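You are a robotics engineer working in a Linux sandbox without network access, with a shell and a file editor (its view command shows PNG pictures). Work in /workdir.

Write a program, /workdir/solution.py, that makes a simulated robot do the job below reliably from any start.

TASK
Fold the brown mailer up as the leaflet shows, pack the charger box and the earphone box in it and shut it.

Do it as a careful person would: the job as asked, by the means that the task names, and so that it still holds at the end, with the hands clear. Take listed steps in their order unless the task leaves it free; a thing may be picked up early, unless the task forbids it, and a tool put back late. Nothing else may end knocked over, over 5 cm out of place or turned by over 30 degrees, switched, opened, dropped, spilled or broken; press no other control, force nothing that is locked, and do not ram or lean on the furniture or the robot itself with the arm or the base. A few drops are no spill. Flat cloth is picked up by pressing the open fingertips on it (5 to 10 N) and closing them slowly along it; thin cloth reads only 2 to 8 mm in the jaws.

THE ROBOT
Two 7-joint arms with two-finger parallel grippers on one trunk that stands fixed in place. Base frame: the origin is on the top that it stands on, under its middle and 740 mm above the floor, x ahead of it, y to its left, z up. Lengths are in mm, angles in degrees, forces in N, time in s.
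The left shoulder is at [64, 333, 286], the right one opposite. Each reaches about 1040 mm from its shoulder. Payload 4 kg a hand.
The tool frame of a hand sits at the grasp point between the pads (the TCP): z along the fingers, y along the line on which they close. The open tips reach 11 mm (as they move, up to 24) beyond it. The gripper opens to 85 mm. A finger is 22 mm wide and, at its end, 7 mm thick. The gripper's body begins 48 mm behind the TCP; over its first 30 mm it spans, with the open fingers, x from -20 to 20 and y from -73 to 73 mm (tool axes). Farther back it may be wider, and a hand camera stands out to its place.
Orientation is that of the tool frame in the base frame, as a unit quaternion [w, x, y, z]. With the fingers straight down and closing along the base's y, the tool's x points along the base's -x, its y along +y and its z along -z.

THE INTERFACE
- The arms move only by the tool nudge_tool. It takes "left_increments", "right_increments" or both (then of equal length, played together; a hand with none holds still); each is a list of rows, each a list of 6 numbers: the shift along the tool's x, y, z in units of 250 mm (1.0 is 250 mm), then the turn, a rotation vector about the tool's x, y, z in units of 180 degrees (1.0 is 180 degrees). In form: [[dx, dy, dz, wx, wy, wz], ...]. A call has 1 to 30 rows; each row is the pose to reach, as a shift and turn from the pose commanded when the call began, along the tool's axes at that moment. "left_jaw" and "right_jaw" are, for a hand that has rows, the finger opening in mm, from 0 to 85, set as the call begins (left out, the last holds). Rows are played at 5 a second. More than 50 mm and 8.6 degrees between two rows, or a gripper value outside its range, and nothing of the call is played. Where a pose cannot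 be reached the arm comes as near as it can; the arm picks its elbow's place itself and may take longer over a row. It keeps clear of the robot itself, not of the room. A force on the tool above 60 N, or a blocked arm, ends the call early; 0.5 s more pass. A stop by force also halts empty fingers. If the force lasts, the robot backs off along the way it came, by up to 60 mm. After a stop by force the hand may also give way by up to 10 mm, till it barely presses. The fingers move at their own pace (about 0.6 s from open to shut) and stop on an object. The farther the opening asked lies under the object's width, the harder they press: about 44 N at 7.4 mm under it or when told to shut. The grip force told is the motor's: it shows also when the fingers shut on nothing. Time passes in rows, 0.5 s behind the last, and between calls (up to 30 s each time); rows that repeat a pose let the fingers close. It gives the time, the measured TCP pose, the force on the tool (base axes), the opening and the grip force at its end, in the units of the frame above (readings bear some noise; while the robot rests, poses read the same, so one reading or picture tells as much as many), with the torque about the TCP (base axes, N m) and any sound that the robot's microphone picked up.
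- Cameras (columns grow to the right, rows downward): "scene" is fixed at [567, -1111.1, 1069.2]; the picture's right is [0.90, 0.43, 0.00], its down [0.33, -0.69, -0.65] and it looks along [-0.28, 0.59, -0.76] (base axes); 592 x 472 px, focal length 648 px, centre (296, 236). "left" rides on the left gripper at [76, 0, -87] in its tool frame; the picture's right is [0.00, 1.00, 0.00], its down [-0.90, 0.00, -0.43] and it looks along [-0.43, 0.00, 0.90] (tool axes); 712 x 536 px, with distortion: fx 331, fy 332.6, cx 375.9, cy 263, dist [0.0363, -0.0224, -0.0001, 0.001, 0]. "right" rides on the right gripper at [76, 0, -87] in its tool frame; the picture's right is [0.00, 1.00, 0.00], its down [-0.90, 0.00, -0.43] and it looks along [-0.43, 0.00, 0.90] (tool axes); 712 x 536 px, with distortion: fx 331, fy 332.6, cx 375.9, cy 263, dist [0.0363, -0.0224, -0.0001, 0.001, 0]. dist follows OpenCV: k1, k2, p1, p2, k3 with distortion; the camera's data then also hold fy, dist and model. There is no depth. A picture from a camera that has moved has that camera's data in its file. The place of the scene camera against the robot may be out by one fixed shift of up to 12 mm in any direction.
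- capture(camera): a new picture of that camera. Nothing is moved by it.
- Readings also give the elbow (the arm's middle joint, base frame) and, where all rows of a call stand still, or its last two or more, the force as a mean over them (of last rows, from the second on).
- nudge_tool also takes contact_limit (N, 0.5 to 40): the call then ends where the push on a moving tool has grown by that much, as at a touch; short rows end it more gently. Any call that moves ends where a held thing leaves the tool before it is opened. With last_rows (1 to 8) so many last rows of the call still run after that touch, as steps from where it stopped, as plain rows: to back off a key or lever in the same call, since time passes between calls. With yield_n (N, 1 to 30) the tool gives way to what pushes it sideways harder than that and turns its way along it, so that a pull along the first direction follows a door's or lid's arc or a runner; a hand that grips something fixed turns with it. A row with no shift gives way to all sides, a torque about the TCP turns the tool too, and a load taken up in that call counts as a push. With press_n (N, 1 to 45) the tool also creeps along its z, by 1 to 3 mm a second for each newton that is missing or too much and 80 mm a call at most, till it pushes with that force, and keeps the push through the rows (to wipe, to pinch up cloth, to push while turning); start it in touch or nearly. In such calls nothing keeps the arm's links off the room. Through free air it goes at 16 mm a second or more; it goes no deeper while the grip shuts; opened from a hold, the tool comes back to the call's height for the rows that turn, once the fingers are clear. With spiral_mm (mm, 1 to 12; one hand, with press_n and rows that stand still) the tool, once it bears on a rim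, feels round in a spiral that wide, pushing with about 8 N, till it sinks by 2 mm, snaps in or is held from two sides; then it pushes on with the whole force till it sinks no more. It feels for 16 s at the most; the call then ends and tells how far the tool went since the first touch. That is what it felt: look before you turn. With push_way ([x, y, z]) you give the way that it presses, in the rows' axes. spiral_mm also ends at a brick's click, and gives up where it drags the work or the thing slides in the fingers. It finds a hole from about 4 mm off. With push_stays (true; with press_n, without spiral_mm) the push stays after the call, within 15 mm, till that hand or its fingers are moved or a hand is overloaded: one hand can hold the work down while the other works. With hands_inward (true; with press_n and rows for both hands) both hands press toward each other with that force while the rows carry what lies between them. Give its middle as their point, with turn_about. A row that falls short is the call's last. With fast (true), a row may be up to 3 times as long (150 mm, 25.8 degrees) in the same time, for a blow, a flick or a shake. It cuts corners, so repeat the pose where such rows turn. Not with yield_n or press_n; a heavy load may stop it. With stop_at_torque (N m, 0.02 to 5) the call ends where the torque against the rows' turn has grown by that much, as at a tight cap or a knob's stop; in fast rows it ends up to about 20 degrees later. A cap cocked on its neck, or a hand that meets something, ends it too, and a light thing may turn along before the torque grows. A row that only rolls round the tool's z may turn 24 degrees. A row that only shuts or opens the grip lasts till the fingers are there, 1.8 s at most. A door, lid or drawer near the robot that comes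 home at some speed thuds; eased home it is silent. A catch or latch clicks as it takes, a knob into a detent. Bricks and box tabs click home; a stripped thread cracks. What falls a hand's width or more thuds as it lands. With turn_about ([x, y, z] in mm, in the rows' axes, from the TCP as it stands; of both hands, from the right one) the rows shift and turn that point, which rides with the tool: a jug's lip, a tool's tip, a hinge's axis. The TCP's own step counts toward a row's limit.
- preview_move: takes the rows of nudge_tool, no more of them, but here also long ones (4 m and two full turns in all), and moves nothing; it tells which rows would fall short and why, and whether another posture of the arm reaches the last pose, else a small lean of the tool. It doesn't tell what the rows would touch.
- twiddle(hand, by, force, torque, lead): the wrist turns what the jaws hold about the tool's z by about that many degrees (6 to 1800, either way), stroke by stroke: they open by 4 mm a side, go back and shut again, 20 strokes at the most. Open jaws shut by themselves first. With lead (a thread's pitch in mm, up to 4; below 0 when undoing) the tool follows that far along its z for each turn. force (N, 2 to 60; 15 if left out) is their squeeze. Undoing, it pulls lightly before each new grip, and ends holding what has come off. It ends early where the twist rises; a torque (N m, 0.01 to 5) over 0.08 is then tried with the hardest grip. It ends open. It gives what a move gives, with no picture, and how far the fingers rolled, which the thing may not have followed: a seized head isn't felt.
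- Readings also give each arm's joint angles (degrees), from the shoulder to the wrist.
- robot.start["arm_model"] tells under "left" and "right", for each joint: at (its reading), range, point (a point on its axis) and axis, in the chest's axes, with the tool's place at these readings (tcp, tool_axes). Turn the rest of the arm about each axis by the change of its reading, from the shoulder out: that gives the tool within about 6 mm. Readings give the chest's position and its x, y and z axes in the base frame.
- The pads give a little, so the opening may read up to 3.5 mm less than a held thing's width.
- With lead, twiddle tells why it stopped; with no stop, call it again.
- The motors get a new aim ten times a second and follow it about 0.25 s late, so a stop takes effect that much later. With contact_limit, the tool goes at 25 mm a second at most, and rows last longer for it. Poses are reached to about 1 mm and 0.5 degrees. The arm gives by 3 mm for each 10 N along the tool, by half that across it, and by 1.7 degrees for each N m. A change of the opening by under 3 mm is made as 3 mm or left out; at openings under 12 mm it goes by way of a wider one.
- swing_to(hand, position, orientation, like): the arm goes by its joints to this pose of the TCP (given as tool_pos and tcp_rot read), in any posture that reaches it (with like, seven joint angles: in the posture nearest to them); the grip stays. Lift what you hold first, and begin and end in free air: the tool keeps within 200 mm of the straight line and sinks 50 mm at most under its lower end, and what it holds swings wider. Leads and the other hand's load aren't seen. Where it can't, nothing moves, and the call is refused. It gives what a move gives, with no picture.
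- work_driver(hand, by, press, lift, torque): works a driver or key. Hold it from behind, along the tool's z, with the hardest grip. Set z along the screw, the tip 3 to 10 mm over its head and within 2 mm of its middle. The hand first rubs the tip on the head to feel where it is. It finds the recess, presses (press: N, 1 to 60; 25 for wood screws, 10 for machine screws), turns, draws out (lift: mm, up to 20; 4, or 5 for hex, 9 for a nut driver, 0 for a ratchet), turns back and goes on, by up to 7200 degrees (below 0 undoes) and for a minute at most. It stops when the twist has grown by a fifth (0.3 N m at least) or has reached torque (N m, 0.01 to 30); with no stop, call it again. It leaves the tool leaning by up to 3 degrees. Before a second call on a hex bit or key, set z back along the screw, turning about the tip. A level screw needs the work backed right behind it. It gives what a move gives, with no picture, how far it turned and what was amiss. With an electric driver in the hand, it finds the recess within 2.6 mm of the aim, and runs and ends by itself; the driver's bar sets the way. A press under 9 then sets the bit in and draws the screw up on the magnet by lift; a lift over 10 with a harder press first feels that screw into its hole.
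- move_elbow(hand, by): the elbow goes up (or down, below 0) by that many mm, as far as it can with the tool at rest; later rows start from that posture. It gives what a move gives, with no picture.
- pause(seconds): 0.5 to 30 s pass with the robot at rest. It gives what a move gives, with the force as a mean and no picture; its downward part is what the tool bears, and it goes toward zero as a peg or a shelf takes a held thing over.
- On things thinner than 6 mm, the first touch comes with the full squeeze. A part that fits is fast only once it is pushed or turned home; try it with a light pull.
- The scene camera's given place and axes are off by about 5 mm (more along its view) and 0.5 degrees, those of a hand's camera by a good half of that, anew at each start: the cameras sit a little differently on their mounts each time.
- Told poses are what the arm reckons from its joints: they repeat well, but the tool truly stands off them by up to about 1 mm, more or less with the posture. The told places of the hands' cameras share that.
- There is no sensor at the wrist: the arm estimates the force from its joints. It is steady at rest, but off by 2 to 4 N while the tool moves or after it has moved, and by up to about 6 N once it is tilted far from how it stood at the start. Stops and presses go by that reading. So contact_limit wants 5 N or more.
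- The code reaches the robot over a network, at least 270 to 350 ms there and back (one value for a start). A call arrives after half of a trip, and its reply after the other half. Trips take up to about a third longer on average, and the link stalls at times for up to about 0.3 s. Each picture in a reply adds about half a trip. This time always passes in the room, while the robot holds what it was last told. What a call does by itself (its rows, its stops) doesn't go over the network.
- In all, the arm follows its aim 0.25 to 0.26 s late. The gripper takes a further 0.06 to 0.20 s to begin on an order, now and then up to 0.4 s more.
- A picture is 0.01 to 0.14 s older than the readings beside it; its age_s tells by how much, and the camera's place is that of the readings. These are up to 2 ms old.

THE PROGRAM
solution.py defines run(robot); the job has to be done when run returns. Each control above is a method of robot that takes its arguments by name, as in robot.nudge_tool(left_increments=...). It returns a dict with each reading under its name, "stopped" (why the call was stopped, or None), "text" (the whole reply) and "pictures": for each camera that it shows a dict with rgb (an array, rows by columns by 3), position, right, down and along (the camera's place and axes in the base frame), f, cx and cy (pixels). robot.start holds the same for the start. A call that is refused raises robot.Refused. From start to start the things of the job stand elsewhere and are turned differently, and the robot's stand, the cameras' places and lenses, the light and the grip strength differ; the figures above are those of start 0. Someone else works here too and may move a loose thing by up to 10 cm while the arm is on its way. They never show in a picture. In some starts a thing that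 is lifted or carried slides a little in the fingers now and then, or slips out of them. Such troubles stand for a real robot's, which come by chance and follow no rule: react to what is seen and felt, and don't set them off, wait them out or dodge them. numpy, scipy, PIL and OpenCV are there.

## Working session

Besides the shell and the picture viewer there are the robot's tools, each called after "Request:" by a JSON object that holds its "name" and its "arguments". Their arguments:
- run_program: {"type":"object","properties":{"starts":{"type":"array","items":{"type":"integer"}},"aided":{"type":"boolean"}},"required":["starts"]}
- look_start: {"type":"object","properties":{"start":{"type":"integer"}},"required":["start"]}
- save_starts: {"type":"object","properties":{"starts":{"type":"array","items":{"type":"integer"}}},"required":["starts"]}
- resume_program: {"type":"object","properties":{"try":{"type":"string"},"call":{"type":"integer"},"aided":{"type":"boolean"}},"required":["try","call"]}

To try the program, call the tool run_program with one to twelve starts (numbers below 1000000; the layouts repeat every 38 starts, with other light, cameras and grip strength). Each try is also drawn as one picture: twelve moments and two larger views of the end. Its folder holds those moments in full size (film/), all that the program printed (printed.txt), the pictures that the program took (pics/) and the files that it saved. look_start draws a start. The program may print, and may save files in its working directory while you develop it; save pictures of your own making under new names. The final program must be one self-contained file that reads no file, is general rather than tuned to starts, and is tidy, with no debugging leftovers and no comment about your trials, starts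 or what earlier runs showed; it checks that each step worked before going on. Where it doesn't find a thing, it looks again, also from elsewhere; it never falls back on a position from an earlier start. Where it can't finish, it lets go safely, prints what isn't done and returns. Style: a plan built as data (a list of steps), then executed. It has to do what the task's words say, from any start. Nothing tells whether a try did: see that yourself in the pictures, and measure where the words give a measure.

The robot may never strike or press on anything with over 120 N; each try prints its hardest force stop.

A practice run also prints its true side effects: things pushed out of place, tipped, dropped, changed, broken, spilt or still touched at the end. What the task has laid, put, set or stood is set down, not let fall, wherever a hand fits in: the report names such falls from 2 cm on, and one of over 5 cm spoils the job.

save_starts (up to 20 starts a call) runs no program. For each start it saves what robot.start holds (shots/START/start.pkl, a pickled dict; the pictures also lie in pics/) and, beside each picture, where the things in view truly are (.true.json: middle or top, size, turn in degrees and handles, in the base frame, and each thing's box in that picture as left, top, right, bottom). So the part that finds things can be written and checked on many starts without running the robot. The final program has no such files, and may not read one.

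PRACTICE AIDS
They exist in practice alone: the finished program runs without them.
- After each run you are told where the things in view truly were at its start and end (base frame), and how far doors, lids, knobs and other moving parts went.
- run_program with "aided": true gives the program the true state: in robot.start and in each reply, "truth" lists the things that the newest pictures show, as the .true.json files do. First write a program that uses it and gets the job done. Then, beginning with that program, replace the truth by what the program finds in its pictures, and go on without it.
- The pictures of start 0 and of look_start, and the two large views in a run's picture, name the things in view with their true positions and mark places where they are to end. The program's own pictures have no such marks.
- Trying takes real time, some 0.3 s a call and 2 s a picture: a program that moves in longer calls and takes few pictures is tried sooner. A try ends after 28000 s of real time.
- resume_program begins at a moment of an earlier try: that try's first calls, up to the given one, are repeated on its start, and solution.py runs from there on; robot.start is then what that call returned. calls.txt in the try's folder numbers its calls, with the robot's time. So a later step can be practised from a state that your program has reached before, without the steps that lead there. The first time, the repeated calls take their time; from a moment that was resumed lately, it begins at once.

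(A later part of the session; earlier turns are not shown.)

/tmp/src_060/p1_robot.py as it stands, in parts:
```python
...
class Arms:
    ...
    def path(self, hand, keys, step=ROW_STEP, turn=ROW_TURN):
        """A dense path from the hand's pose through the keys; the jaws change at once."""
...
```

Request:
{"name": "run_program", "arguments": {"starts": [332,304,305,312,314,319,323,328,335,339]}}

```text
start 332: the program ran to its end; ended at 1028 s after 442 calls; force stops 0; side effects: none; picture: runs/062_start332/film.png
truly, at the start (base frame, mm): brown mailer middle [252.0, 456.0, 2.0], turned -158.0 degrees; charger box middle [513.0, 698.0, 10.0], turned 25.0 degrees; brown mailer inside top [254.0, 452.0, 3.0], turned -158.0 degrees; earphone box middle [99.0, 165.0, 9.0], turned -177.0 degrees; mailer leaflet middle [462.0, 71.0, 133.0], turned -144.0 degrees; brown mailer tuck flap middle [348.0, 217.0, 2.0], turned to -0.0 degrees (shut 90.0, open 0.0); brown mailer left inner wall middle [437.0, 530.0, 2.0], turned to 0.0 degrees (shut 90.0, open 0.0); brown mailer left wall top middle [405.0, 517.0, 2.0], turned to 0.0 degrees (shut 90.0, open 0.0); brown mailer left outer wall middle [373.0, 504.0, 2.0], turned to -0.0 degrees (shut 90.0, open 0.0); brown mailer left front ear middle [331.0, 581.0, 2.0], turned to -0.0 degrees (shut 90.0, open 0.0); brown mailer left back ear middle [396.0, 420.0, 2.0], turned to 0.0 degrees (shut 90.0, open 0.0); brown mailer lid middle [317.0, 294.0, 2.0], turned to -0.0 degrees (shut 90.0, open 0.0); brown mailer right lid wing middle [215.0, 252.0, 2.0], turned to 0.0 degrees (shut 90.0, open 0.0); brown mailer left lid wing middle [419.0, 335.0, 2.0], turned to 0.0 degrees (shut 90.0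, open 0.0); brown mailer front wall middle [219.0, 537.0, 2.0], turned to 0.0 degrees (shut 90.0, open 0.0); brown mailer back wall middle [285.0, 374.0, 2.0], turned to -0.0 degrees (shut 90.0, open 0.0)
truly, at the end (base frame, mm): brown mailer middle [236.0, 193.0, 2.0], turned -46.0 degrees; brown mailer right wall top middle [303.0, 125.0, 64.0], turned to 93.3 degrees (shut 90.0, open 0.0); brown mailer lid middle [237.0, 193.0, 62.0], turned to 91.2 degrees (shut 90.0, open 0.0); brown mailer right lid wing middle [298.0, 131.0, 39.0], turned to 91.0 degrees (shut 90.0, open 0.0); brown mailer right inner wall middle [300.0, 127.0, 33.0], turned to 86.1 degrees (shut 90.0, open 0.0); brown mailer right outer wall middle [305.0, 122.0, 33.0], turned to 89.6 degrees (shut 90.0, open 0.0); brown mailer back wall middle [276.0, 232.0, 33.0], turned to 91.2 degrees (shut 90.0, open 0.0); brown mailer right front ear middle [280.0, 102.0, 32.0], turned to 89.5 degrees (shut 90.0, open 0.0); brown mailer front wall middle [196.0, 153.0, 33.0], turned to 89.2 degrees (shut 90.0, open 0.0); brown mailer tuck flap middle [198.0, 155.0, 32.0], turned to 88.4 degrees (shut 90.0, open 0.0); brown mailer left wall top middle [170.0, 261.0, 64.0], turned to 93.3 degrees (shut 90.0, open 0.0); brown mailer left lid wing middle [176.0, 255.0, 39.0], turned to 91.7 degrees (shut 90.0, open 0.0); brown mailer left inner wall middle [172.0, 258.0, 33.0], turned to 86.1 degrees (shut 90.0, open 0.0); brown mailer left outer wall middle [167.0, 263.0, 33.0], turned to 89.6 degrees (shut 90.0, open 0.0); brown mailer left front ear middle [147.0, 238.0, 32.0], turned to 89.5 degrees (shut 90.0, open 0.0); mailer leaflet middle [462.0, 71.0, 133.0], turned -144.0 degrees
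truly, parts that move: brown mailer tuck flap turns from 90 (shut) to 0 (open) degrees: -0 at the start, -0 to 115.3 on the way, 88.4 at the end; brown mailer left inner wall turns from 90 (shut) to 0 (open) degrees: 0 at the start, 0 to 108.9 on the way, 86.1 at the end; brown mailer left wall top turns from 90 (shut) to 0 (open) degrees: 0 at the start, -1.1 to 98.5 on the way, 93.3 at the end; brown mailer left outer wall turns from 90 (shut) to 0 (open) degrees: -0 at the start, -0 to 89.9 on the way, 89.6 at the end; brown mailer left front ear turns from 90 (shut) to 0 (open) degrees: -0 at the start, -27.9 to 156.5 on the way, 89.5 at the end; brown mailer left back ear turns from 90 (shut) to 0 (open) degrees: 0 at the start, -49.6 to 163.2 on the way, 89.5 at the end; brown mailer lid turns from 90 (shut) to 0 (open) degrees: -0 at the start, -2.7 to 91.3 on the way, 91.2 at the end; brown mailer right lid wing turns from 90 (shut) to 0 (open) degrees: 0 at the start, 0 to 155.1 on the way, 91 at the end
The mailer is folded, packed and shut.

start 304: the program ran to its end; ended at 1026 s after 445 calls; force stops 0; side effects: none; picture: runs/062_start304/film.png
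truly, at the start (base frame, mm): brown mailer middle [248.0, -243.0, 2.0], turned 62.0 degrees; charger box middle [126.0, -701.0, 10.0], turned 148.0 degrees; brown mailer inside top [245.0, -241.0, 3.0], turned 62.0 degrees; earphone box middle [153.0, 53.0, 9.0], turned -46.0 degrees; brown mailer right inner wall middle [341.0, -66.0, 2.0], turned to 0.0 degrees (shut 90.0, open 0.0); brown mailer right wall top middle [325.0, -97.0, 2.0], turned to 0.0 degrees (shut 90.0, open 0.0); brown mailer right outer wall middle [309.0, -128.0, 2.0], turned to -0.0 degrees (shut 90.0, open 0.0); brown mailer right front ear middle [381.0, -177.0, 2.0], turned to -0.0 degrees (shut 90.0, open 0.0); brown mailer right back ear middle [227.0, -96.0, 2.0], turned to 0.0 degrees (shut 90.0, open 0.0); brown mailer left front ear middle [269.0, -389.0, 2.0], turned to -0.0 degrees (shut 90.0, open 0.0); brown mailer right lid wing middle [145.0, -64.0, 2.0], turned to 0.0 degrees (shut 90.0, open 0.0); brown mailer front wall middle [326.0, -283.0, 2.0], turned to 0.0 degrees (shut 90.0, open 0.0); brown mailer back wall middle [170.0, -202.0, 2.0], turned to -0.0 degrees (shut 90.0, open 0.0); brown mailer lid middle [94.0, -162.0, 2.0], turned to -0.0 degrees (shut 90.0, open 0.0)
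truly, at the end (base frame, mm): brown mailer middle [284.0, -327.0, 2.0], turned 43.0 degrees; brown mailer inside top [281.0, -324.0, 3.0], turned 43.0 degrees; brown mailer left wall top middle [214.0, -392.0, 64.0], turned to 93.1 degrees (shut 90.0, open 0.0); brown mailer left front ear middle [236.0, -415.0, 32.0], turned to 89.5 degrees (shut 90.0, open 0.0); brown mailer left outer wall middle [212.0, -394.0, 33.0], turned to 89.6 degrees (shut 90.0, open 0.0); brown mailer left lid wing middle [220.0, -385.0, 39.0], turned to 92.5 degrees (shut 90.0, open 0.0); brown mailer left inner wall middle [217.0, -389.0, 33.0], turned to 86.2 degrees (shut 90.0, open 0.0); brown mailer lid middle [284.0, -327.0, 62.0], turned to 91.5 degrees (shut 90.0, open 0.0); brown mailer front wall middle [323.0, -369.0, 33.0], turned to 89.4 degrees (shut 90.0, open 0.0); brown mailer tuck flap middle [320.0, -367.0, 32.0], turned to 88.1 degrees (shut 90.0, open 0.0); brown mailer back wall middle [246.0, -286.0, 33.0], turned to 90.9 degrees (shut 90.0, open 0.0); brown mailer right wall top middle [354.0, -263.0, 64.0], turned to 93.3 degrees (shut 90.0, open 0.0); brown mailer right back ear middle [333.0, -240.0, 31.0], turned to 89.5 degrees (shut 90.0, open 0.0); brown mailer right inner wall middle [351.0, -266.0, 33.0], turned to 86.1 degrees (shut 90.0, open 0.0); brown mailer right outer wall middle [357.0, -261.0, 33.0], turned to 89.6 degrees (shut 90.0, open 0.0)
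truly, parts that move: brown mailer right inner wall turns from 90 (shut) to 0 (open) degrees: 0 at the start, 0 to 109.7 on the way, 86.1 at the end; brown mailer right wall top turns from 90 (shut) to 0 (open) degrees: 0 at the start, 0 to 98.6 on the way, 93.3 at the end; brown mailer right outer wall turns from 90 (shut) to 0 (open) degrees: -0 at the start, -1.6 to 90 on the way, 89.6 at the end; brown mailer right front ear turns from 90 (shut) to 0 (open) degrees: -0 at the start, -27.9 to 153.6 on the way, 89.5 at the end; brown mailer right back ear turns from 90 (shut) to 0 (open) degrees: 0 at the start, -52.4 to 152.8 on the way, 89.5 at the end; brown mailer left front ear turns from 90 (shut) to 0 (open) degrees: -0 at the start, -27.9 to 156.5 on the way, 89.5 at the end; brown mailer right lid wing turns from 90 (shut) to 0 (open) degrees: 0 at the start, 0 to 152.7 on the way, 90.4 at the end; brown mailer front wall turns from 90 (shut) to 0 (open) degrees: 0 at the start, 0 to 146.4 on the way, 89.4 at the end
The mailer is folded, packed and shut.

start 305: the program ran to its end; ended at 1035 s after 444 calls; force stops 0; side effects: none; picture: runs/062_start305/film.png
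truly, at the start (base frame, mm): brown mailer middle [203.0, -221.0, 2.0], turned 78.0 degrees; charger box middle [240.0, -520.0, 10.0], turned 161.0 degrees; brown mailer inside top [199.0, -221.0, 3.0], turned 78.0 degrees; earphone box middle [157.0, 249.0, 9.0], turned -140.0 degrees; brown mailer right front ear middle [313.0, -122.0, 2.0], turned to -0.0 degrees (shut 90.0, open 0.0); brown mailer left front ear middle [263.0, -357.0, 2.0], turned to -0.0 degrees (shut 90.0, open 0.0); brown mailer front wall middle [289.0, -240.0, 2.0], turned to 0.0 degrees (shut 90.0, open 0.0); brown mailer right inner wall middle [244.0, -27.0, 2.0], turned to 0.0 degrees (shut 90.0, open 0.0); brown mailer right wall top middle [237.0, -60.0, 2.0], turned to 0.0 degrees (shut 90.0, open 0.0); brown mailer right outer wall middle [230.0, -94.0, 2.0], turned to -0.0 degrees (shut 90.0, open 0.0); brown mailer left inner wall middle [161.0, -416.0, 2.0], turned to 0.0 degrees (shut 90.0, open 0.0); brown mailer left wall top middle [168.0, -383.0, 2.0], turned to 0.0 degrees (shut 90.0, open 0.0)
truly, at the end (base frame, mm): brown mailer middle [247.0, -211.0, 2.0], turned 28.0 degrees; brown mailer front wall middle [274.0, -262.0, 33.0], turned to 89.3 degrees (shut 90.0, open 0.0); brown mailer tuck flap middle [272.0, -259.0, 32.0], turned to 88.3 degrees (shut 90.0, open 0.0); brown mailer lid middle [247.0, -211.0, 62.0], turned to 91.3 degrees (shut 90.0, open 0.0); brown mailer left wall top middle [163.0, -257.0, 64.0], turned to 93.2 degrees (shut 90.0, open 0.0); brown mailer left lid wing middle [170.0, -252.0, 39.0], turned to 90.7 degrees (shut 90.0, open 0.0); brown mailer left inner wall middle [166.0, -255.0, 33.0], turned to 86.1 degrees (shut 90.0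, open 0.0); brown mailer left outer wall middle [160.0, -258.0, 33.0], turned to 89.6 degrees (shut 90.0, open 0.0); brown mailer right wall top middle [331.0, -166.0, 64.0], turned to 93.2 degrees (shut 90.0, open 0.0); brown mailer right lid wing middle [323.0, -169.0, 39.0], turned to 91.2 degrees (shut 90.0, open 0.0); brown mailer right inner wall middle [327.0, -168.0, 33.0], turned to 86.1 degrees (shut 90.0, open 0.0); brown mailer right outer wall middle [334.0, -165.0, 33.0], turned to 89.6 degrees (shut 90.0, open 0.0); brown mailer back wall middle [220.0, -162.0, 33.0], turned to 91.1 degrees (shut 90.0, open 0.0); brown mailer right back ear middle [316.0, -139.0, 31.0], turned to 89.5 degrees (shut 90.0, open 0.0)
truly, parts that move: brown mailer right front ear turns from 90 (shut) to 0 (open) degrees: -0 at the start, -48.6 to 154.2 on the way, 89.5 at the end; brown mailer left front ear turns from 90 (shut) to 0 (open) degrees: -0 at the start, -48.6 to 153.4 on the way, 89.5 at the end; brown mailer front wall turns from 90 (shut) to 0 (open) degrees: 0 at the start, 0 to 152 on the way, 89.3 at the end; brown mailer right inner wall turns from 90 (shut) to 0 (open) degrees: 0 at the start, 0 to 108.7 on the way, 86.1 at the end; brown mailer right wall top turns from 90 (shut) to 0 (open) degrees: 0 at the start, 0 to 98.3 on the way, 93.2 at the end; brown mailer right outer wall turns from 90 (shut) to 0 (open) degrees: -0 at the start, -1.4 to 90.2 on the way, 89.6 at the end; brown mailer left inner wall turns from 90 (shut) to 0 (open) degrees: 0 at the start, 0 to 109.4 on the way, 86.1 at the end; brown mailer left wall top turns from 90 (shut) to 0 (open) degrees: 0 at the start, -0.9 to 98.7 on the way, 93.2 at the end
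The mailer is folded, packed and shut.

start 312: the program ran to its end; ended at 1046 s after 449 calls; force stops 0; side effects: none; picture: runs/062_start312/film.png
truly, at the start (base frame, mm): brown mailer middle [218.0, 257.0, 2.0], turned 77.0 degrees; charger box middle [84.0, -109.0, 10.0], turned -104.0 degrees; brown mailer inside top [214.0, 258.0, 3.0], turned 77.0 degrees; earphone box middle [78.0, 663.0, 9.0], turned -134.0 degrees; brown mailer left front ear middle [274.0, 120.0, 2.0], turned to -0.0 degrees (shut 90.0, open 0.0); brown mailer front wall middle [303.0, 237.0, 2.0], turned to 0.0 degrees (shut 90.0, open 0.0); brown mailer right inner wall middle [264.0, 451.0, 2.0], turned to 0.0 degrees (shut 90.0, open 0.0); brown mailer left outer wall middle [188.0, 130.0, 2.0], turned to -0.0 degrees (shut 90.0, open 0.0); brown mailer left wall top middle [180.0, 97.0, 2.0], turned to 0.0 degrees (shut 90.0, open 0.0); brown mailer right wall top middle [256.0, 417.0, 2.0], turned to 0.0 degrees (shut 90.0, open 0.0); brown mailer left inner wall middle [172.0, 63.0, 2.0], turned to 0.0 degrees (shut 90.0, open 0.0); brown mailer right front ear middle [330.0, 354.0, 2.0], turned to -0.0 degrees (shut 90.0, open 0.0); brown mailer right outer wall middle [248.0, 383.0, 2.0], turned to -0.0 degrees (shut 90.0, open 0.0); brown mailer right back ear middle [161.0, 394.0, 2.0], turned to 0.0 degrees (shut 90.0, open 0.0); brown mailer left back ear middle [106.0, 160.0, 2.0], turned to 0.0 degrees (shut 90.0, open 0.0); brown mailer back wall middle [132.0, 277.0, 2.0], turned to -0.0 degrees (shut 90.0, open 0.0)
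truly, at the end (base frame, mm): brown mailer middle [241.0, -122.0, 2.0], turned 30.0 degrees; brown mailer front wall middle [269.0, -171.0, 33.0], turned to 89.2 degrees (shut 90.0, open 0.0); brown mailer tuck flap middle [267.0, -168.0, 32.0], turned to 88.4 degrees (shut 90.0, open 0.0); brown mailer left wall top middle [158.0, -169.0, 64.0], turned to 93.1 degrees (shut 90.0, open 0.0); brown mailer right back ear middle [308.0, -48.0, 31.0], turned to 89.5 degrees (shut 90.0, open 0.0); brown mailer lid middle [241.0, -121.0, 62.0], turned to 91.2 degrees (shut 90.0, open 0.0); brown mailer right wall top middle [323.0, -74.0, 64.0], turned to 93.2 degrees (shut 90.0, open 0.0); brown mailer left lid wing middle [165.0, -164.0, 39.0], turned to 90.7 degrees (shut 90.0, open 0.0); brown mailer left inner wall middle [161.0, -167.0, 33.0], turned to 86.2 degrees (shut 90.0, open 0.0); brown mailer left outer wall middle [155.0, -170.0, 33.0], turned to 89.6 degrees (shut 90.0, open 0.0); brown mailer right outer wall middle [326.0, -73.0, 33.0], turned to 89.6 degrees (shut 90.0, open 0.0); brown mailer right lid wing middle [316.0, -78.0, 39.0], turned to 90.6 degrees (shut 90.0, open 0.0); brown mailer right inner wall middle [320.0, -76.0, 33.0], turned to 86.2 degrees (shut 90.0, open 0.0); brown mailer back wall middle [213.0, -73.0, 33.0], turned to 91.2 degrees (shut 90.0, open 0.0)
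truly, parts that move: brown mailer left front ear turns from 90 (shut) to 0 (open) degrees: -0 at the start, -24.9 to 156.4 on the way, 89.5 at the end; brown mailer front wall turns from 90 (shut) to 0 (open) degrees: 0 at the start, 0 to 145.4 on the way, 89.2 at the end; brown mailer right inner wall turns from 90 (shut) to 0 (open) degrees: 0 at the start, 0 to 107.8 on the way, 86.2 at the end; brown mailer left outer wall turns from 90 (shut) to 0 (open) degrees: -0 at the start, -0.1 to 90.4 on the way, 89.6 at the end; brown mailer left wall top turns from 90 (shut) to 0 (open) degrees: 0 at the start, -0.9 to 99 on the way, 93.1 at the end; brown mailer right wall top turns from 90 (shut) to 0 (open) degrees: 0 at the start, 0 to 98.8 on the way, 93.2 at the end; brown mailer left inner wall turns from 90 (shut) to 0 (open) degrees: 0 at the start, 0 to 109.1 on the way, 86.2 at the end; brown mailer right front ear turns from 90 (shut) to 0 (open) degrees: -0 at the start, -24.9 to 153.6 on the way, 89.5 at the end
The mailer is folded, packed and shut.

start 314: the program ran to its end; ended at 1030 s after 418 calls; force stops 0; side effects: none; picture: runs/062_start314/film.png
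truly, at the start (base frame, mm): brown mailer middle [255.0, -416.0, 2.0], turned -65.0 degrees; charger box middle [160.0, -51.0, 10.0], turned 81.0 degrees; brown mailer inside top [259.0, -414.0, 3.0], turned -65.0 degrees; earphone box middle [495.0, -569.0, 9.0], turned -77.0 degrees; brown mailer right lid wing middle [460.0, -440.0, 2.0], turned to 0.0 degrees (shut 90.0, open 0.0); brown mailer right back ear middle [385.0, -487.0, 2.0], turned to 0.0 degrees (shut 90.0, open 0.0); brown mailer lid middle [413.0, -341.0, 2.0], turned to -0.0 degrees (shut 90.0, open 0.0); brown mailer back wall middle [335.0, -378.0, 2.0], turned to -0.0 degrees (shut 90.0, open 0.0); mailer leaflet middle [565.0, -147.0, 133.0], turned -41.0 degrees; brown mailer right outer wall middle [311.0, -533.0, 2.0], turned to -0.0 degrees (shut 90.0, open 0.0); brown mailer right wall top middle [326.0, -565.0, 2.0], turned to 0.0 degrees (shut 90.0, open 0.0); brown mailer right inner wall middle [340.0, -596.0, 2.0], turned to 0.0 degrees (shut 90.0, open 0.0); brown mailer tuck flap middle [487.0, -305.0, 2.0], turned to -0.0 degrees (shut 90.0, open 0.0); brown mailer right front ear middle [228.0, -561.0, 2.0], turned to -0.0 degrees (shut 90.0, open 0.0); brown mailer left lid wing middle [366.0, -241.0, 2.0], turned to 0.0 degrees (shut 90.0, open 0.0); brown mailer left back ear middle [282.0, -270.0, 2.0], turned to 0.0 degrees (shut 90.0, open 0.0)
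truly, at the end (base frame, mm): brown mailer middle [357.0, -318.0, 2.0], turned 104.0 degrees; brown mailer lid middle [357.0, -318.0, 62.0], turned to 91.5 degrees (shut 90.0, open 0.0); brown mailer left wall top middle [381.0, -410.0, 65.0], turned to 89.2 degrees (shut 90.0, open 0.0); brown mailer front wall middle [412.0, -303.0, 33.0], turned to 89.2 degrees (shut 90.0, open 0.0); brown mailer tuck flap middle [409.0, -304.0, 32.0], turned to 88.1 degrees (shut 90.0, open 0.0); brown mailer right wall top middle [333.0, -225.0, 64.0], turned to 92.6 degrees (shut 90.0, open 0.0); brown mailer left lid wing middle [378.0, -402.0, 39.0], turned to 89.8 degrees (shut 90.0, open 0.0); brown mailer left front ear middle [412.0, -402.0, 32.0], turned to 89.5 degrees (shut 90.0, open 0.0); brown mailer left outer wall middle [382.0, -413.0, 33.0], turned to 89.6 degrees (shut 90.0, open 0.0); brown mailer back wall middle [303.0, -331.0, 33.0], turned to 90.9 degrees (shut 90.0, open 0.0); brown mailer right lid wing middle [334.0, -234.0, 39.0], turned to 90.0 degrees (shut 90.0, open 0.0); brown mailer right inner wall middle [334.0, -229.0, 33.0], turned to 86.8 degrees (shut 90.0, open 0.0); brown mailer right front ear middle [364.0, -218.0, 32.0], turned to 89.5 degrees (shut 90.0, open 0.0); brown mailer right outer wall middle [333.0, -222.0, 33.0], turned to 89.6 degrees (shut 90.0, open 0.0); brown mailer right back ear middle [303.0, -233.0, 31.0], turned to 89.5 degrees (shut 90.0, open 0.0); mailer leaflet middle [565.0, -147.0, 133.0], turned -41.0 degrees
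truly, parts that move: brown mailer right lid wing turns from 90 (shut) to 0 (open) degrees: 0 at the start, 0 to 152.4 on the way, 90 at the end; brown mailer right back ear turns from 90 (shut) to 0 (open) degrees: 0 at the start, -64.7 to 153.8 on the way, 89.5 at the end; brown mailer lid turns from 90 (shut) to 0 (open) degrees: -0 at the start, -5 to 91.5 on the way, 91.5 at the end; brown mailer back wall turns from 90 (shut) to 0 (open) degrees: -0 at the start, -0.1 to 158 on the way, 90.9 at the end; brown mailer right outer wall turns from 90 (shut) to 0 (open) degrees: -0 at the start, -0 to 90.4 on the way, 89.6 at the end; brown mailer right wall top turns from 90 (shut) to 0 (open) degrees: 0 at the start, 0 to 99.1 on the way, 92.6 at the end; brown mailer right inner wall turns from 90 (shut) to 0 (open) degrees: 0 at the start, 0 to 109.6 on the way, 86.8 at the end; brown mailer tuck flap turns from 90 (shut) to 0 (open) degrees: -0 at the start, -0 to 112.9 on the way, 88.1 at the end
The mailer is folded, packed and shut.

start 319: the program ran to its end; ended at 978 s after 424 calls; force stops 0; side effects: none; picture: runs/062_start319/film.png
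truly, at the start (base frame, mm): brown mailer middle [285.0, -453.0, 2.0], turned -35.0 degrees; charger box middle [106.0, -71.0, 10.0], turned -130.0 degrees; brown mailer inside top [287.0, -450.0, 3.0], turned -35.0 degrees; earphone box middle [568.0, -608.0, 9.0], turned 161.0 degrees; mailer leaflet middle [493.0, -23.0, 133.0], turned -47.0 degrees; brown mailer right back ear middle [433.0, -451.0, 2.0], turned to 0.0 degrees (shut 90.0, open 0.0); brown mailer back wall middle [336.0, -381.0, 2.0], turned to -0.0 degrees (shut 90.0, open 0.0); brown mailer right lid wing middle [476.0, -373.0, 2.0], turned to 0.0 degrees (shut 90.0, open 0.0); brown mailer right outer wall middle [392.0, -528.0, 2.0], turned to -0.0 degrees (shut 90.0, open 0.0); brown mailer right wall top middle [420.0, -548.0, 2.0], turned to 0.0 degrees (shut 90.0, open 0.0); brown mailer lid middle [385.0, -310.0, 2.0], turned to -0.0 degrees (shut 90.0, open 0.0); brown mailer right inner wall middle [448.0, -567.0, 2.0], turned to 0.0 degrees (shut 90.0, open 0.0); brown mailer tuck flap middle [432.0, -243.0, 2.0], turned to -0.0 degrees (shut 90.0, open 0.0); brown mailer right front ear middle [334.0, -593.0, 2.0], turned to -0.0 degrees (shut 90.0, open 0.0); brown mailer front wall middle [235.0, -525.0, 2.0], turned to 0.0 degrees (shut 90.0, open 0.0); brown mailer left back ear middle [236.0, -314.0, 2.0], turned to 0.0 degrees (shut 90.0, open 0.0)
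truly, at the end (base frame, mm): brown mailer middle [368.0, -279.0, 2.0], turned 88.0 degrees; brown mailer lid middle [367.0, -279.0, 62.0], turned to 91.5 degrees (shut 90.0, open 0.0); brown mailer left wall top middle [365.0, -374.0, 64.0], turned to 93.6 degrees (shut 90.0, open 0.0); brown mailer left lid wing middle [364.0, -365.0, 39.0], turned to 91.3 degrees (shut 90.0, open 0.0); brown mailer left inner wall middle [365.0, -370.0, 33.0], turned to 85.7 degrees (shut 90.0, open 0.0); brown mailer left outer wall middle [364.0, -377.0, 33.0], turned to 89.6 degrees (shut 90.0, open 0.0); brown mailer back wall middle [312.0, -277.0, 33.0], turned to 90.9 degrees (shut 90.0, open 0.0); brown mailer left front ear middle [396.0, -375.0, 32.0], turned to 89.5 degrees (shut 90.0, open 0.0); brown mailer front wall middle [424.0, -281.0, 33.0], turned to 89.3 degrees (shut 90.0, open 0.0); brown mailer tuck flap middle [421.0, -281.0, 32.0], turned to 88.1 degrees (shut 90.0, open 0.0); brown mailer right wall top middle [371.0, -184.0, 64.0], turned to 93.3 degrees (shut 90.0, open 0.0); brown mailer right lid wing middle [369.0, -193.0, 39.0], turned to 91.4 degrees (shut 90.0, open 0.0); brown mailer right inner wall middle [370.0, -188.0, 33.0], turned to 86.0 degrees (shut 90.0, open 0.0); brown mailer right outer wall middle [371.0, -181.0, 33.0], turned to 89.6 degrees (shut 90.0, open 0.0); brown mailer right back ear middle [340.0, -183.0, 31.0], turned to 89.5 degrees (shut 90.0, open 0.0); brown mailer right front ear middle [402.0, -185.0, 32.0], turned to 89.5 degrees (shut 90.0, open 0.0)
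truly, parts that move: brown mailer right back ear turns from 90 (shut) to 0 (open) degrees: 0 at the start, -59.1 to 155.6 on the way, 89.5 at the end; brown mailer back wall turns from 90 (shut) to 0 (open) degrees: -0 at the start, -0 to 156.3 on the way, 90.9 at the end; brown mailer right lid wing turns from 90 (shut) to 0 (open) degrees: 0 at the start, 0 to 154.7 on the way, 91.4 at the end; brown mailer right outer wall turns from 90 (shut) to 0 (open) degrees: -0 at the start, -0 to 90.4 on the way, 89.6 at the end; brown mailer right wall top turns from 90 (shut) to 0 (open) degrees: 0 at the start, 0 to 98.7 on the way, 93.3 at the end; brown mailer lid turns from 90 (shut) to 0 (open) degrees: -0 at the start, -4.3 to 91.5 on the way, 91.5 at the end; brown mailer right inner wall turns from 90 (shut) to 0 (open) degrees: 0 at the start, 0 to 109.9 on the way, 86 at the end; brown mailer tuck flap turns from 90 (shut) to 0 (open) degrees: -0 at the start, -0 to 112.3 on the way, 88.1 at the end
The mailer is folded, packed and shut.

start 323: the program ran to its end; ended at 1162 s after 484 calls; force stops 0; side effects: none; picture: runs/062_start323/film.png
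truly, at the start (base frame, mm): brown mailer middle [202.0, -252.0, 2.0], turned 87.0 degrees; charger box middle [230.0, -580.0, 10.0], turned -72.0 degrees; brown mailer inside top [198.0, -252.0, 3.0], turned 87.0 degrees; earphone box middle [32.0, 127.0, 9.0], turned 170.0 degrees; brown mailer right front ear middle [294.0, -136.0, 2.0], turned to -0.0 degrees (shut 90.0, open 0.0); brown mailer right inner wall middle [211.0, -53.0, 2.0], turned to 0.0 degrees (shut 90.0, open 0.0); brown mailer right wall top middle [210.0, -87.0, 2.0], turned to 0.0 degrees (shut 90.0, open 0.0); brown mailer right outer wall middle [208.0, -122.0, 2.0], turned to -0.0 degrees (shut 90.0, open 0.0); brown mailer front wall middle [290.0, -256.0, 2.0], turned to 0.0 degrees (shut 90.0, open 0.0); brown mailer right back ear middle [121.0, -128.0, 2.0], turned to 0.0 degrees (shut 90.0, open 0.0); brown mailer back wall middle [114.0, -248.0, 2.0], turned to -0.0 degrees (shut 90.0, open 0.0); brown mailer left front ear middle [283.0, -376.0, 2.0], turned to -0.0 degrees (shut 90.0, open 0.0); brown mailer right lid wing middle [33.0, -134.0, 2.0], turned to 0.0 degrees (shut 90.0, open 0.0); brown mailer left outer wall middle [196.0, -382.0, 2.0], turned to -0.0 degrees (shut 90.0, open 0.0); brown mailer left inner wall middle [193.0, -451.0, 2.0], turned to 0.0 degrees (shut 90.0, open 0.0)
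truly, at the end (base frame, mm): brown mailer middle [204.0, 86.0, 2.0], turned 152.0 degrees; brown mailer left wall top middle [288.0, 41.0, 64.0], turned to 92.7 degrees (shut 90.0, open 0.0); brown mailer left outer wall middle [291.0, 39.0, 33.0], turned to 89.6 degrees (shut 90.0, open 0.0); brown mailer left lid wing middle [280.0, 44.0, 39.0], turned to 89.2 degrees (shut 90.0, open 0.0); brown mailer left inner wall middle [285.0, 43.0, 33.0], turned to 86.6 degrees (shut 90.0, open 0.0); brown mailer back wall middle [178.0, 36.0, 33.0], turned to 91.0 degrees (shut 90.0, open 0.0); brown mailer left front ear middle [303.0, 69.0, 32.0], turned to 89.5 degrees (shut 90.0, open 0.0); brown mailer lid middle [204.0, 85.0, 62.0], turned to 91.4 degrees (shut 90.0, open 0.0); brown mailer tuck flap middle [229.0, 133.0, 32.0], turned to 88.2 degrees (shut 90.0, open 0.0); brown mailer front wall middle [231.0, 136.0, 33.0], turned to 89.3 degrees (shut 90.0, open 0.0)
truly, parts that move: brown mailer right front ear turns from 90 (shut) to 0 (open) degrees: -0 at the start, -41.6 to 157.7 on the way, 89.5 at the end; brown mailer right inner wall turns from 90 (shut) to 0 (open) degrees: 0 at the start, 0 to 109.6 on the way, 86.2 at the end; brown mailer right wall top turns from 90 (shut) to 0 (open) degrees: 0 at the start, 0 to 99 on the way, 93.2 at the end; brown mailer right outer wall turns from 90 (shut) to 0 (open) degrees: -0 at the start, -0 to 90.4 on the way, 89.6 at the end; brown mailer front wall turns from 90 (shut) to 0 (open) degrees: 0 at the start, 0 to 150.2 on the way, 89.3 at the end; brown mailer right back ear turns from 90 (shut) to 0 (open) degrees: 0 at the start, -57.7 to 157.3 on the way, 89.5 at the end; brown mailer back wall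 turns from 90 (shut) to 0 (open) degrees: -0 at the start, -0.1 to 155.8 on the way, 91 at the end; brown mailer left front ear turns from 90 (shut) to 0 (open) degrees: -0 at the start, -41.6 to 156.2 on the way, 89.5 at the end
The mailer is folded, packed and shut.

start 328: the program ran to its end; ended at 969 s after 417 calls; force stops 0; side effects: none; picture: runs/062_start328/film.png
truly, at the start (base frame, mm): brown mailer middle [256.0, -310.0, 2.0], turned -117.0 degrees; charger box middle [102.0, 70.0, 10.0], turned -137.0 degrees; brown mailer inside top [260.0, -311.0, 3.0], turned -117.0 degrees; earphone box middle [551.0, -562.0, 9.0], turned 72.0 degrees; mailer leaflet middle [455.0, -26.0, 133.0], turned -42.0 degrees; brown mailer right lid wing middle [362.0, -487.0, 2.0], turned to 0.0 degrees (shut 90.0, open 0.0); brown mailer tuck flap middle [485.0, -426.0, 2.0], turned to -0.0 degrees (shut 90.0, open 0.0); brown mailer lid middle [412.0, -389.0, 2.0], turned to -0.0 degrees (shut 90.0, open 0.0); brown mailer right back ear middle [279.0, -456.0, 2.0], turned to 0.0 degrees (shut 90.0, open 0.0); brown mailer back wall middle [335.0, -350.0, 2.0], turned to -0.0 degrees (shut 90.0, open 0.0); brown mailer left inner wall middle [346.0, -132.0, 2.0], turned to 0.0 degrees (shut 90.0, open 0.0); brown mailer left lid wing middle [462.0, -290.0, 2.0], turned to 0.0 degrees (shut 90.0, open 0.0); brown mailer left back ear middle [388.0, -242.0, 2.0], turned to 0.0 degrees (shut 90.0, open 0.0); brown mailer left wall top middle [331.0, -163.0, 2.0], turned to 0.0 degrees (shut 90.0, open 0.0); brown mailer right outer wall middle [197.0, -426.0, 2.0], turned to -0.0 degrees (shut 90.0, open 0.0); brown mailer left outer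 wall middle [315.0, -194.0, 2.0], turned to -0.0 degrees (shut 90.0, open 0.0)
truly, at the end (base frame, mm): brown mailer middle [367.0, -319.0, 2.0], turned 90.0 degrees; brown mailer left wall top middle [367.0, -415.0, 64.0], turned to 93.5 degrees (shut 90.0, open 0.0); brown mailer left outer wall middle [367.0, -418.0, 33.0], turned to 89.6 degrees (shut 90.0, open 0.0); mailer leaflet middle [455.0, -26.0, 133.0], turned -42.0 degrees; brown mailer left lid wing middle [366.0, -407.0, 39.0], turned to 89.1 degrees (shut 90.0, open 0.0); brown mailer back wall middle [311.0, -319.0, 33.0], turned to 90.9 degrees (shut 90.0, open 0.0); brown mailer lid middle [366.0, -319.0, 62.0], turned to 91.5 degrees (shut 90.0, open 0.0); brown mailer right wall top middle [367.0, -224.0, 64.0], turned to 92.8 degrees (shut 90.0, open 0.0); brown mailer right back ear middle [336.0, -224.0, 31.0], turned to 89.5 degrees (shut 90.0, open 0.0); brown mailer right outer wall middle [367.0, -221.0, 33.0], turned to 89.6 degrees (shut 90.0, open 0.0); brown mailer right inner wall middle [367.0, -228.0, 33.0], turned to 86.5 degrees (shut 90.0, open 0.0); brown mailer front wall middle [424.0, -319.0, 33.0], turned to 89.3 degrees (shut 90.0, open 0.0)
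truly, parts that move: brown mailer right lid wing turns from 90 (shut) to 0 (open) degrees: 0 at the start, 0 to 155.7 on the way, 91.9 at the end; brown mailer tuck flap turns from 90 (shut) to 0 (open) degrees: -0 at the start, -0 to 112.8 on the way, 88.1 at the end; brown mailer lid turns from 90 (shut) to 0 (open) degrees: -0 at the start, -2.9 to 91.5 on the way, 91.5 at the end; brown mailer right back ear turns from 90 (shut) to 0 (open) degrees: 0 at the start, -54.2 to 157.2 on the way, 89.5 at the end; brown mailer back wall turns from 90 (shut) to 0 (open) degrees: -0 at the start, -0.1 to 154.8 on the way, 90.9 at the end; brown mailer left inner wall turns from 90 (shut) to 0 (open) degrees: 0 at the start, 0 to 108.8 on the way, 85.9 at the end; brown mailer left lid wing turns from 90 (shut) to 0 (open) degrees: 0 at the start, -0.9 to 153.1 on the way, 89.1 at the end; brown mailer left back ear turns from 90 (shut) to 0 (open) degrees: 0 at the start, -54.2 to 155 on the way, 89.5 at the end
The mailer is folded, packed and shut.

start 335: the program ran to its end; ended at 1072 s after 449 calls; force stops 0; side effects: none; picture: runs/062_start335/film.png
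truly, at the start (base frame, mm): brown mailer middle [259.0, 207.0, 2.0], turned 101.0 degrees; charger box middle [84.0, -185.0, 10.0], turned -50.0 degrees; brown mailer inside top [255.0, 207.0, 3.0], turned 101.0 degrees; earphone box middle [236.0, 593.0, 9.0], turned -47.0 degrees; brown mailer left front ear middle [367.0, 107.0, 2.0], turned to -0.0 degrees (shut 90.0, open 0.0); brown mailer left inner wall middle [298.0, 12.0, 2.0], turned to 0.0 degrees (shut 90.0, open 0.0); brown mailer left wall top middle [291.0, 46.0, 2.0], turned to 0.0 degrees (shut 90.0, open 0.0); brown mailer left outer wall middle [284.0, 80.0, 2.0], turned to -0.0 degrees (shut 90.0, open 0.0); brown mailer left back ear middle [197.0, 73.0, 2.0], turned to 0.0 degrees (shut 90.0, open 0.0); brown mailer front wall middle [345.0, 225.0, 2.0], turned to 0.0 degrees (shut 90.0, open 0.0); brown mailer back wall middle [172.0, 190.0, 2.0], turned to -0.0 degrees (shut 90.0, open 0.0); brown mailer left lid wing middle [109.0, 65.0, 2.0], turned to 0.0 degrees (shut 90.0, open 0.0); brown mailer right front ear middle [320.0, 342.0, 2.0], turned to -0.0 degrees (shut 90.0, open 0.0); brown mailer right inner wall middle [220.0, 403.0, 2.0], turned to 0.0 degrees (shut 90.0, open 0.0); brown mailer right wall top middle [227.0, 369.0, 2.0], turned to 0.0 degrees (shut 90.0, open 0.0); brown mailer lid middle [88.0, 173.0, 2.0], turned to -0.0 degrees (shut 90.0, open 0.0)
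truly, at the end (base frame, mm): brown mailer middle [240.0, -126.0, 2.0], turned 30.0 degrees; brown mailer front wall middle [269.0, -176.0, 33.0], turned to 89.2 degrees (shut 90.0, open 0.0); brown mailer tuck flap middle [267.0, -173.0, 32.0], turned to 88.4 degrees (shut 90.0, open 0.0); brown mailer left wall top middle [158.0, -173.0, 64.0], turned to 93.0 degrees (shut 90.0, open 0.0); brown mailer lid middle [240.0, -126.0, 62.0], turned to 91.2 degrees (shut 90.0, open 0.0); brown mailer left lid wing middle [165.0, -168.0, 39.0], turned to 93.0 degrees (shut 90.0, open 0.0); brown mailer right back ear middle [308.0, -52.0, 31.0], turned to 89.5 degrees (shut 90.0, open 0.0); brown mailer left inner wall middle [161.0, -172.0, 33.0], turned to 86.3 degrees (shut 90.0, open 0.0); brown mailer left outer wall middle [155.0, -175.0, 33.0], turned to 89.6 degrees (shut 90.0, open 0.0); brown mailer right wall top middle [323.0, -79.0, 64.0], turned to 93.8 degrees (shut 90.0, open 0.0); brown mailer right outer wall middle [326.0, -77.0, 33.0], turned to 89.6 degrees (shut 90.0, open 0.0); brown mailer right lid wing middle [315.0, -83.0, 39.0], turned to 92.4 degrees (shut 90.0, open 0.0); brown mailer right inner wall middle [320.0, -81.0, 33.0], turned to 85.6 degrees (shut 90.0, open 0.0); brown mailer back wall middle [213.0, -78.0, 33.0], turned to 91.2 degrees (shut 90.0, open 0.0)
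truly, parts that move: brown mailer left front ear turns from 90 (shut) to 0 (open) degrees: -0 at the start, -42.1 to 153.6 on the way, 89.5 at the end; brown mailer left inner wall turns from 90 (shut) to 0 (open) degrees: 0 at the start, 0 to 109.6 on the way, 86.3 at the end; brown mailer left wall top turns from 90 (shut) to 0 (open) degrees: 0 at the start, -1.1 to 98.5 on the way, 93 at the end; brown mailer left outer wall turns from 90 (shut) to 0 (open) degrees: -0 at the start, -0 to 90.3 on the way, 89.6 at the end; brown mailer left back ear turns from 90 (shut) to 0 (open) degrees: 0 at the start, -49.1 to 157.8 on the way, 89.5 at the end; brown mailer front wall turns from 90 (shut) to 0 (open) degrees: 0 at the start, 0 to 150.3 on the way, 89.2 at the end; brown mailer back wall turns from 90 (shut) to 0 (open) degrees: -0 at the start, -0 to 153.3 on the way, 91.2 at the end; brown mailer left lid wing turns from 90 (shut) to 0 (open) degrees: 0 at the start, -1.6 to 155.9 on the way, 93 at the end
The mailer is folded, packed and shut.

start 339: the program ran to its end; ended at 968 s after 416 calls; force stops 0; side effects: none; picture: runs/062_start339/film.png
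truly, at the start (base frame, mm): brown mailer middle [279.0, -416.0, 2.0], turned -24.0 degrees; charger box middle [164.0, 47.0, 10.0], turned -91.0 degrees; brown mailer inside top [281.0, -413.0, 3.0], turned -24.0 degrees; earphone box middle [494.0, -627.0, 9.0], turned -48.0 degrees; mailer leaflet middle [540.0, -115.0, 133.0], turned -35.0 degrees; brown mailer tuck flap middle [383.0, -181.0, 2.0], turned to -0.0 degrees (shut 90.0, open 0.0); brown mailer right wall top middle [430.0, -483.0, 2.0], turned to 0.0 degrees (shut 90.0, open 0.0); brown mailer right inner wall middle [462.0, -497.0, 2.0], turned to 0.0 degrees (shut 90.0, open 0.0); brown mailer right outer wall middle [398.0, -469.0, 2.0], turned to -0.0 degrees (shut 90.0, open 0.0); brown mailer right back ear middle [424.0, -386.0, 2.0], turned to 0.0 degrees (shut 90.0, open 0.0); brown mailer right front ear middle [354.0, -544.0, 2.0], turned to -0.0 degrees (shut 90.0, open 0.0); brown mailer left lid wing middle [249.0, -212.0, 2.0], turned to 0.0 degrees (shut 90.0, open 0.0); brown mailer lid middle [350.0, -257.0, 2.0], turned to -0.0 degrees (shut 90.0, open 0.0); brown mailer right lid wing middle [451.0, -301.0, 2.0], turned to 0.0 degrees (shut 90.0, open 0.0); brown mailer back wall middle [315.0, -336.0, 2.0], turned to -0.0 degrees (shut 90.0, open 0.0); brown mailer front wall middle [244.0, -497.0, 2.0], turned to 0.0 degrees (shut 90.0, open 0.0)
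truly, at the end (base frame, mm): brown mailer middle [359.0, -316.0, 2.0], turned 89.0 degrees; brown mailer left wall top middle [357.0, -411.0, 64.0], turned to 93.3 degrees (shut 90.0, open 0.0); brown mailer left outer wall middle [357.0, -415.0, 33.0], turned to 89.6 degrees (shut 90.0, open 0.0); brown mailer left lid wing middle [356.0, -402.0, 39.0], turned to 92.4 degrees (shut 90.0, open 0.0); brown mailer back wall middle [303.0, -315.0, 33.0], turned to 90.9 degrees (shut 90.0, open 0.0); brown mailer lid middle [358.0, -316.0, 62.0], turned to 91.5 degrees (shut 90.0, open 0.0); brown mailer right wall top middle [361.0, -221.0, 64.0], turned to 93.4 degrees (shut 90.0, open 0.0); brown mailer right back ear middle [330.0, -220.0, 31.0], turned to 89.5 degrees (shut 90.0, open 0.0); brown mailer right outer wall middle [361.0, -218.0, 33.0], turned to 89.6 degrees (shut 90.0, open 0.0); brown mailer right inner wall middle [361.0, -225.0, 33.0], turned to 85.9 degrees (shut 90.0, open 0.0); mailer leaflet middle [540.0, -115.0, 133.0], turned -35.0 degrees; brown mailer front wall middle [416.0, -317.0, 33.0], turned to 89.2 degrees (shut 90.0, open 0.0)
truly, parts that move: brown mailer tuck flap turns from 90 (shut) to 0 (open) degrees: -0 at the start, -0 to 112.7 on the way, 88.1 at the end; brown mailer right wall top turns from 90 (shut) to 0 (open) degrees: 0 at the start, 0 to 99 on the way, 93.4 at the end; brown mailer right inner wall turns from 90 (shut) to 0 (open) degrees: 0 at the start, 0 to 107.3 on the way, 85.9 at the end; brown mailer right outer wall turns from 90 (shut) to 0 (open) degrees: -0 at the start, -0 to 90.4 on the way, 89.6 at the end; brown mailer right back ear turns from 90 (shut) to 0 (open) degrees: 0 at the start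, -60 to 155.5 on the way, 89.5 at the end; brown mailer right front ear turns from 90 (shut) to 0 (open) degrees: -0 at the start, -27.9 to 156.4 on the way, 89.5 at the end; brown mailer left lid wing turns from 90 (shut) to 0 (open) degrees: 0 at the start, -1.4 to 155.7 on the way, 92.4 at the end; brown mailer lid turns from 90 (shut) to 0 (open) degrees: -0 at the start, -4.4 to 91.5 on the way, 91.5 at the end
The mailer is folded, packed and shut.
```

```bash
cd /workdir; cat /tmp/sheet.py; for d in runs/062_start*; do echo "== $d"; cat $d/printed.txt | head -20; ls $d/pics | wc -l; done; ls runs/062_start314 runs/062_start314/pics | head -120; grep -n capture runs/062_start314/calls.txt | tail -40
```

```text
import sys,glob,re,cv2,numpy as np,os
d,cam,a,b=sys.argv[1],sys.argv[2],int(sys.argv[3]),int(sys.argv[4])
fs=sorted([f for f in glob.glob(f'/workdir/runs/{d}/pics/*.png') if re.search(cam,os.path.basename(f)) and a<=int(os.path.basename(f).split('_')[0])<=b],key=lambda f:int(os.path.basename(f).split('_')[0]))[:24]
ims=[]
for f in fs:
    i=cv2.resize(cv2.imread(f),(320,250)); cv2.putText(i,os.path.basename(f)[:-4],(3,16),0,.55,(0,255,255),2); ims.append(i)
while len(ims)%4: ims.append(ims[0]*0)
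cv2.imwrite('/tmp/v.png',np.vstack([np.hstack(ims[k:k+4]) for k in range(0,len(ims),4)])); print(len(fs))
== runs/062_start304
The mailer is folded, packed and shut.
230
== runs/062_start305
The mailer is folded, packed and shut.
226
== runs/062_start312
The mailer is folded, packed and shut.
228
== runs/062_start314
The mailer is folded, packed and shut.
220
== runs/062_start319
The mailer is folded, packed and shut.
224
== runs/062_start323
The mailer is folded, packed and shut.
246
== runs/062_start328
The mailer is folded, packed and shut.
222
== runs/062_start332
The mailer is folded, packed and shut.
228
== runs/062_start335
The mailer is folded, packed and shut.
230
== runs/062_start339
The mailer is folded, packed and shut.
220
runs/062_start314:
calls.txt
film
film.png
pics
printed.txt
solution.py

runs/062_start314/pics:
000_left.json
000_left.png
000_right.json
000_right.png
000_scene.json
000_scene.png
004_scene.json
004_scene.png
005_left.json
005_left.png
006_right.json
006_right.png
009_scene.json
009_scene.png
010_left.json
010_left.png
011_right.json
011_right.png
014_left.json
014_left.png
017_left.json
017_left.png
021_right.json
021_right.png
025_right.json
025_right.png
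029_right.json
029_right.png
037_right.json
037_right.png
054_scene.json
054_scene.png
055_left.json
055_left.png
056_right.json
056_right.png
069_scene.json
069_scene.png
070_right.json
070_right.png
083_scene.json
083_scene.png
084_right.json
084_right.png
097_scene.json
097_scene.png
098_left.json
098_left.png
099_right.json
099_right.png
112_scene.json
112_scene.png
113_right.json
113_right.png
122_scene.json
122_scene.png
123_right.json
123_right.png
134_scene.json
134_scene.png
135_left.json
135_left.png
136_right.json
136_right.png
146_scene.json
146_scene.png
147_right.json
147_right.png
157_scene.json
157_scene.png
158_left.json
158_left.png
159_right.json
159_right.png
170_scene.json
170_scene.png
171_right.json
171_right.png
179_scene.json
179_scene.png
180_left.json
180_left.png
181_right.json
181_right.png
189_scene.json
189_scene.png
190_right.json
190_right.png
192_scene.json
192_scene.png
193_left.json
193_left.png
194_right.json
194_right.png
200_scene.json
200_scene.png
201_right.json
201_right.png
209_scene.json
209_scene.png
210_left.json
210_left.png
211_right.json
211_right.png
226_scene.json
226_scene.png
227_right.json
227_right.png
229_scene.json
229_scene.png
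230_left.json
262:262 647.1 s capture
269:269 661.4 s capture
270:270 662.0 s capture
271:271 662.7 s capture
285:285 702.4 s capture
286:286 703.0 s capture
288:288 706.4 s capture
289:289 707.0 s capture
290:290 707.6 s capture
308:308 746.8 s capture
309:309 747.4 s capture
311:311 751.5 s capture
312:312 752.2 s capture
313:313 752.8 s capture
319:319 775.1 s capture
320:320 775.7 s capture
329:329 799.5 s capture
330:330 800.0 s capture
331:331 800.6 s capture
337:337 822.1 s capture
338:338 822.8 s capture
345:345 847.3 s capture
350:350 862.9 s capture
351:351 863.7 s capture
360:360 885.4 s capture
361:361 886.0 s capture
365:365 895.5 s capture
366:366 896.1 s capture
372:372 911.5 s capture
373:373 912.1 s capture
377:377 924.9 s capture
382:382 938.0 s capture
383:383 938.7 s capture
392:392 959.1 s capture
393:393 959.6 s capture
397:397 971.9 s capture
398:398 972.4 s capture
399:399 973.0 s capture
415:415 1023.4 s capture
416:416 1023.9 s capture
```

View /workdir/runs/062_start314/film.png

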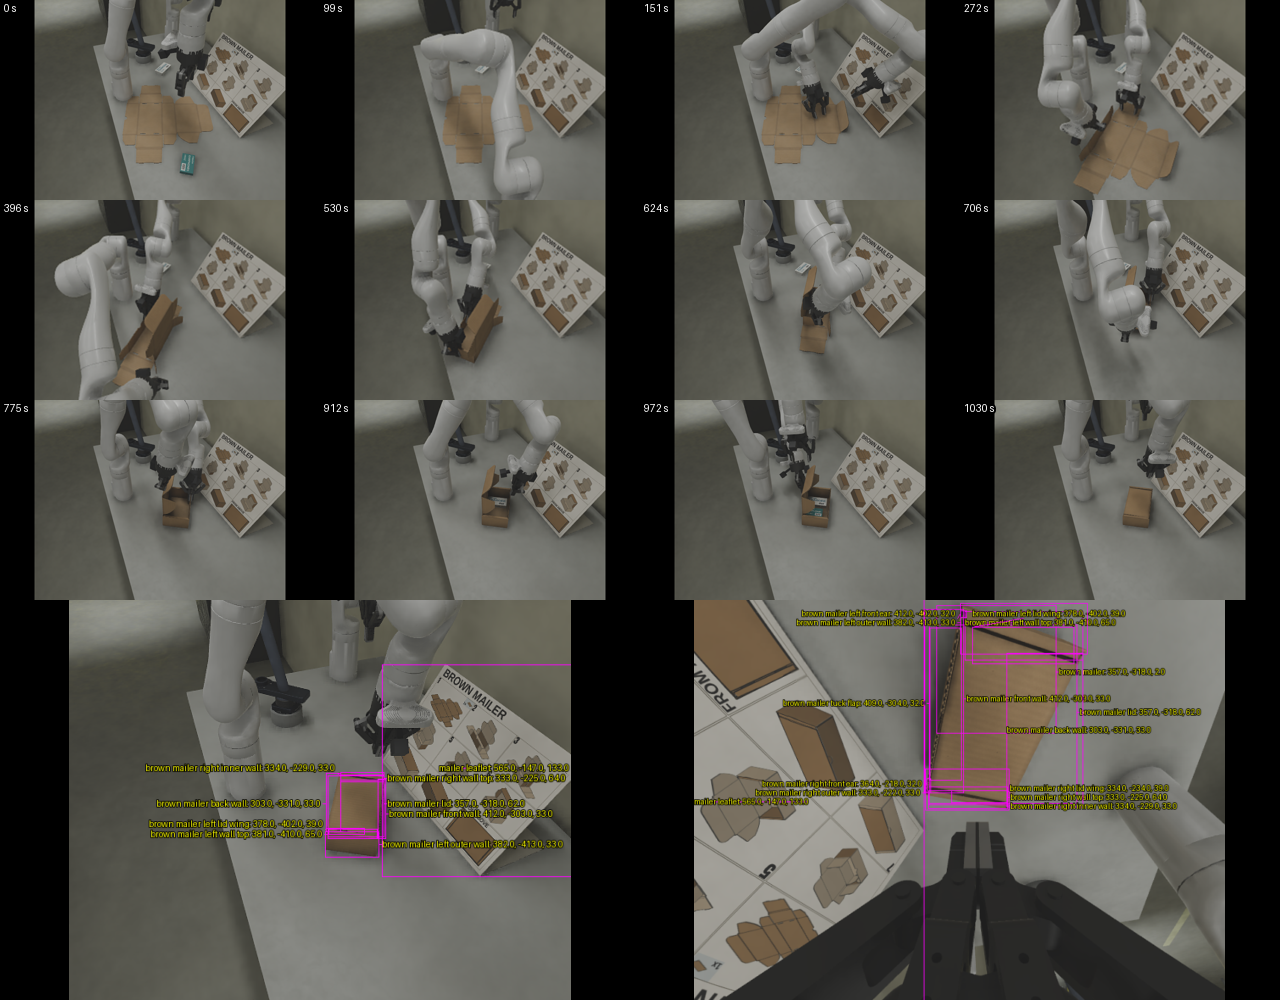

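```bash
cd /workdir; cat > /tmp/chk.py <<'E'
import glob,os,cv2,numpy as np,json,re
runs=sorted(glob.glob('/workdir/runs/062_start*'))
for part,rs in enumerate((runs[:5],runs[5:])):
    rows=[]
    for d in rs:
        fs=sorted(glob.glob(d+'/pics/*.png'),key=lambda f:int(os.path.basename(f).split('_')[0]))
        hand=[f for f in fs if 'scene' not in f]
        pick=hand[-4:]
        ims=[]
        for f in pick:
            i=cv2.resize(cv2.imread(f),(400,301)); cv2.putText(i,d[-3:]+' '+os.path.basename(f)[:-4],(3,16),0,.55,(0,255,255),2); ims.append(i)
        rows.append(np.hstack(ims))
    cv2.imwrite(f'/tmp/chk{part}.png',np.vstack(rows))
E
python3 /tmp/chk.py; grep -n -i "click" runs/062_start314/calls.txt | head; sed -n 1,5p runs/062_start314/calls.txt
```

```text
1 4.9 s nudge_tool
2 9.5 s nudge_tool
3 9.9 s capture
4 10.4 s capture
5 11.0 s capture
```

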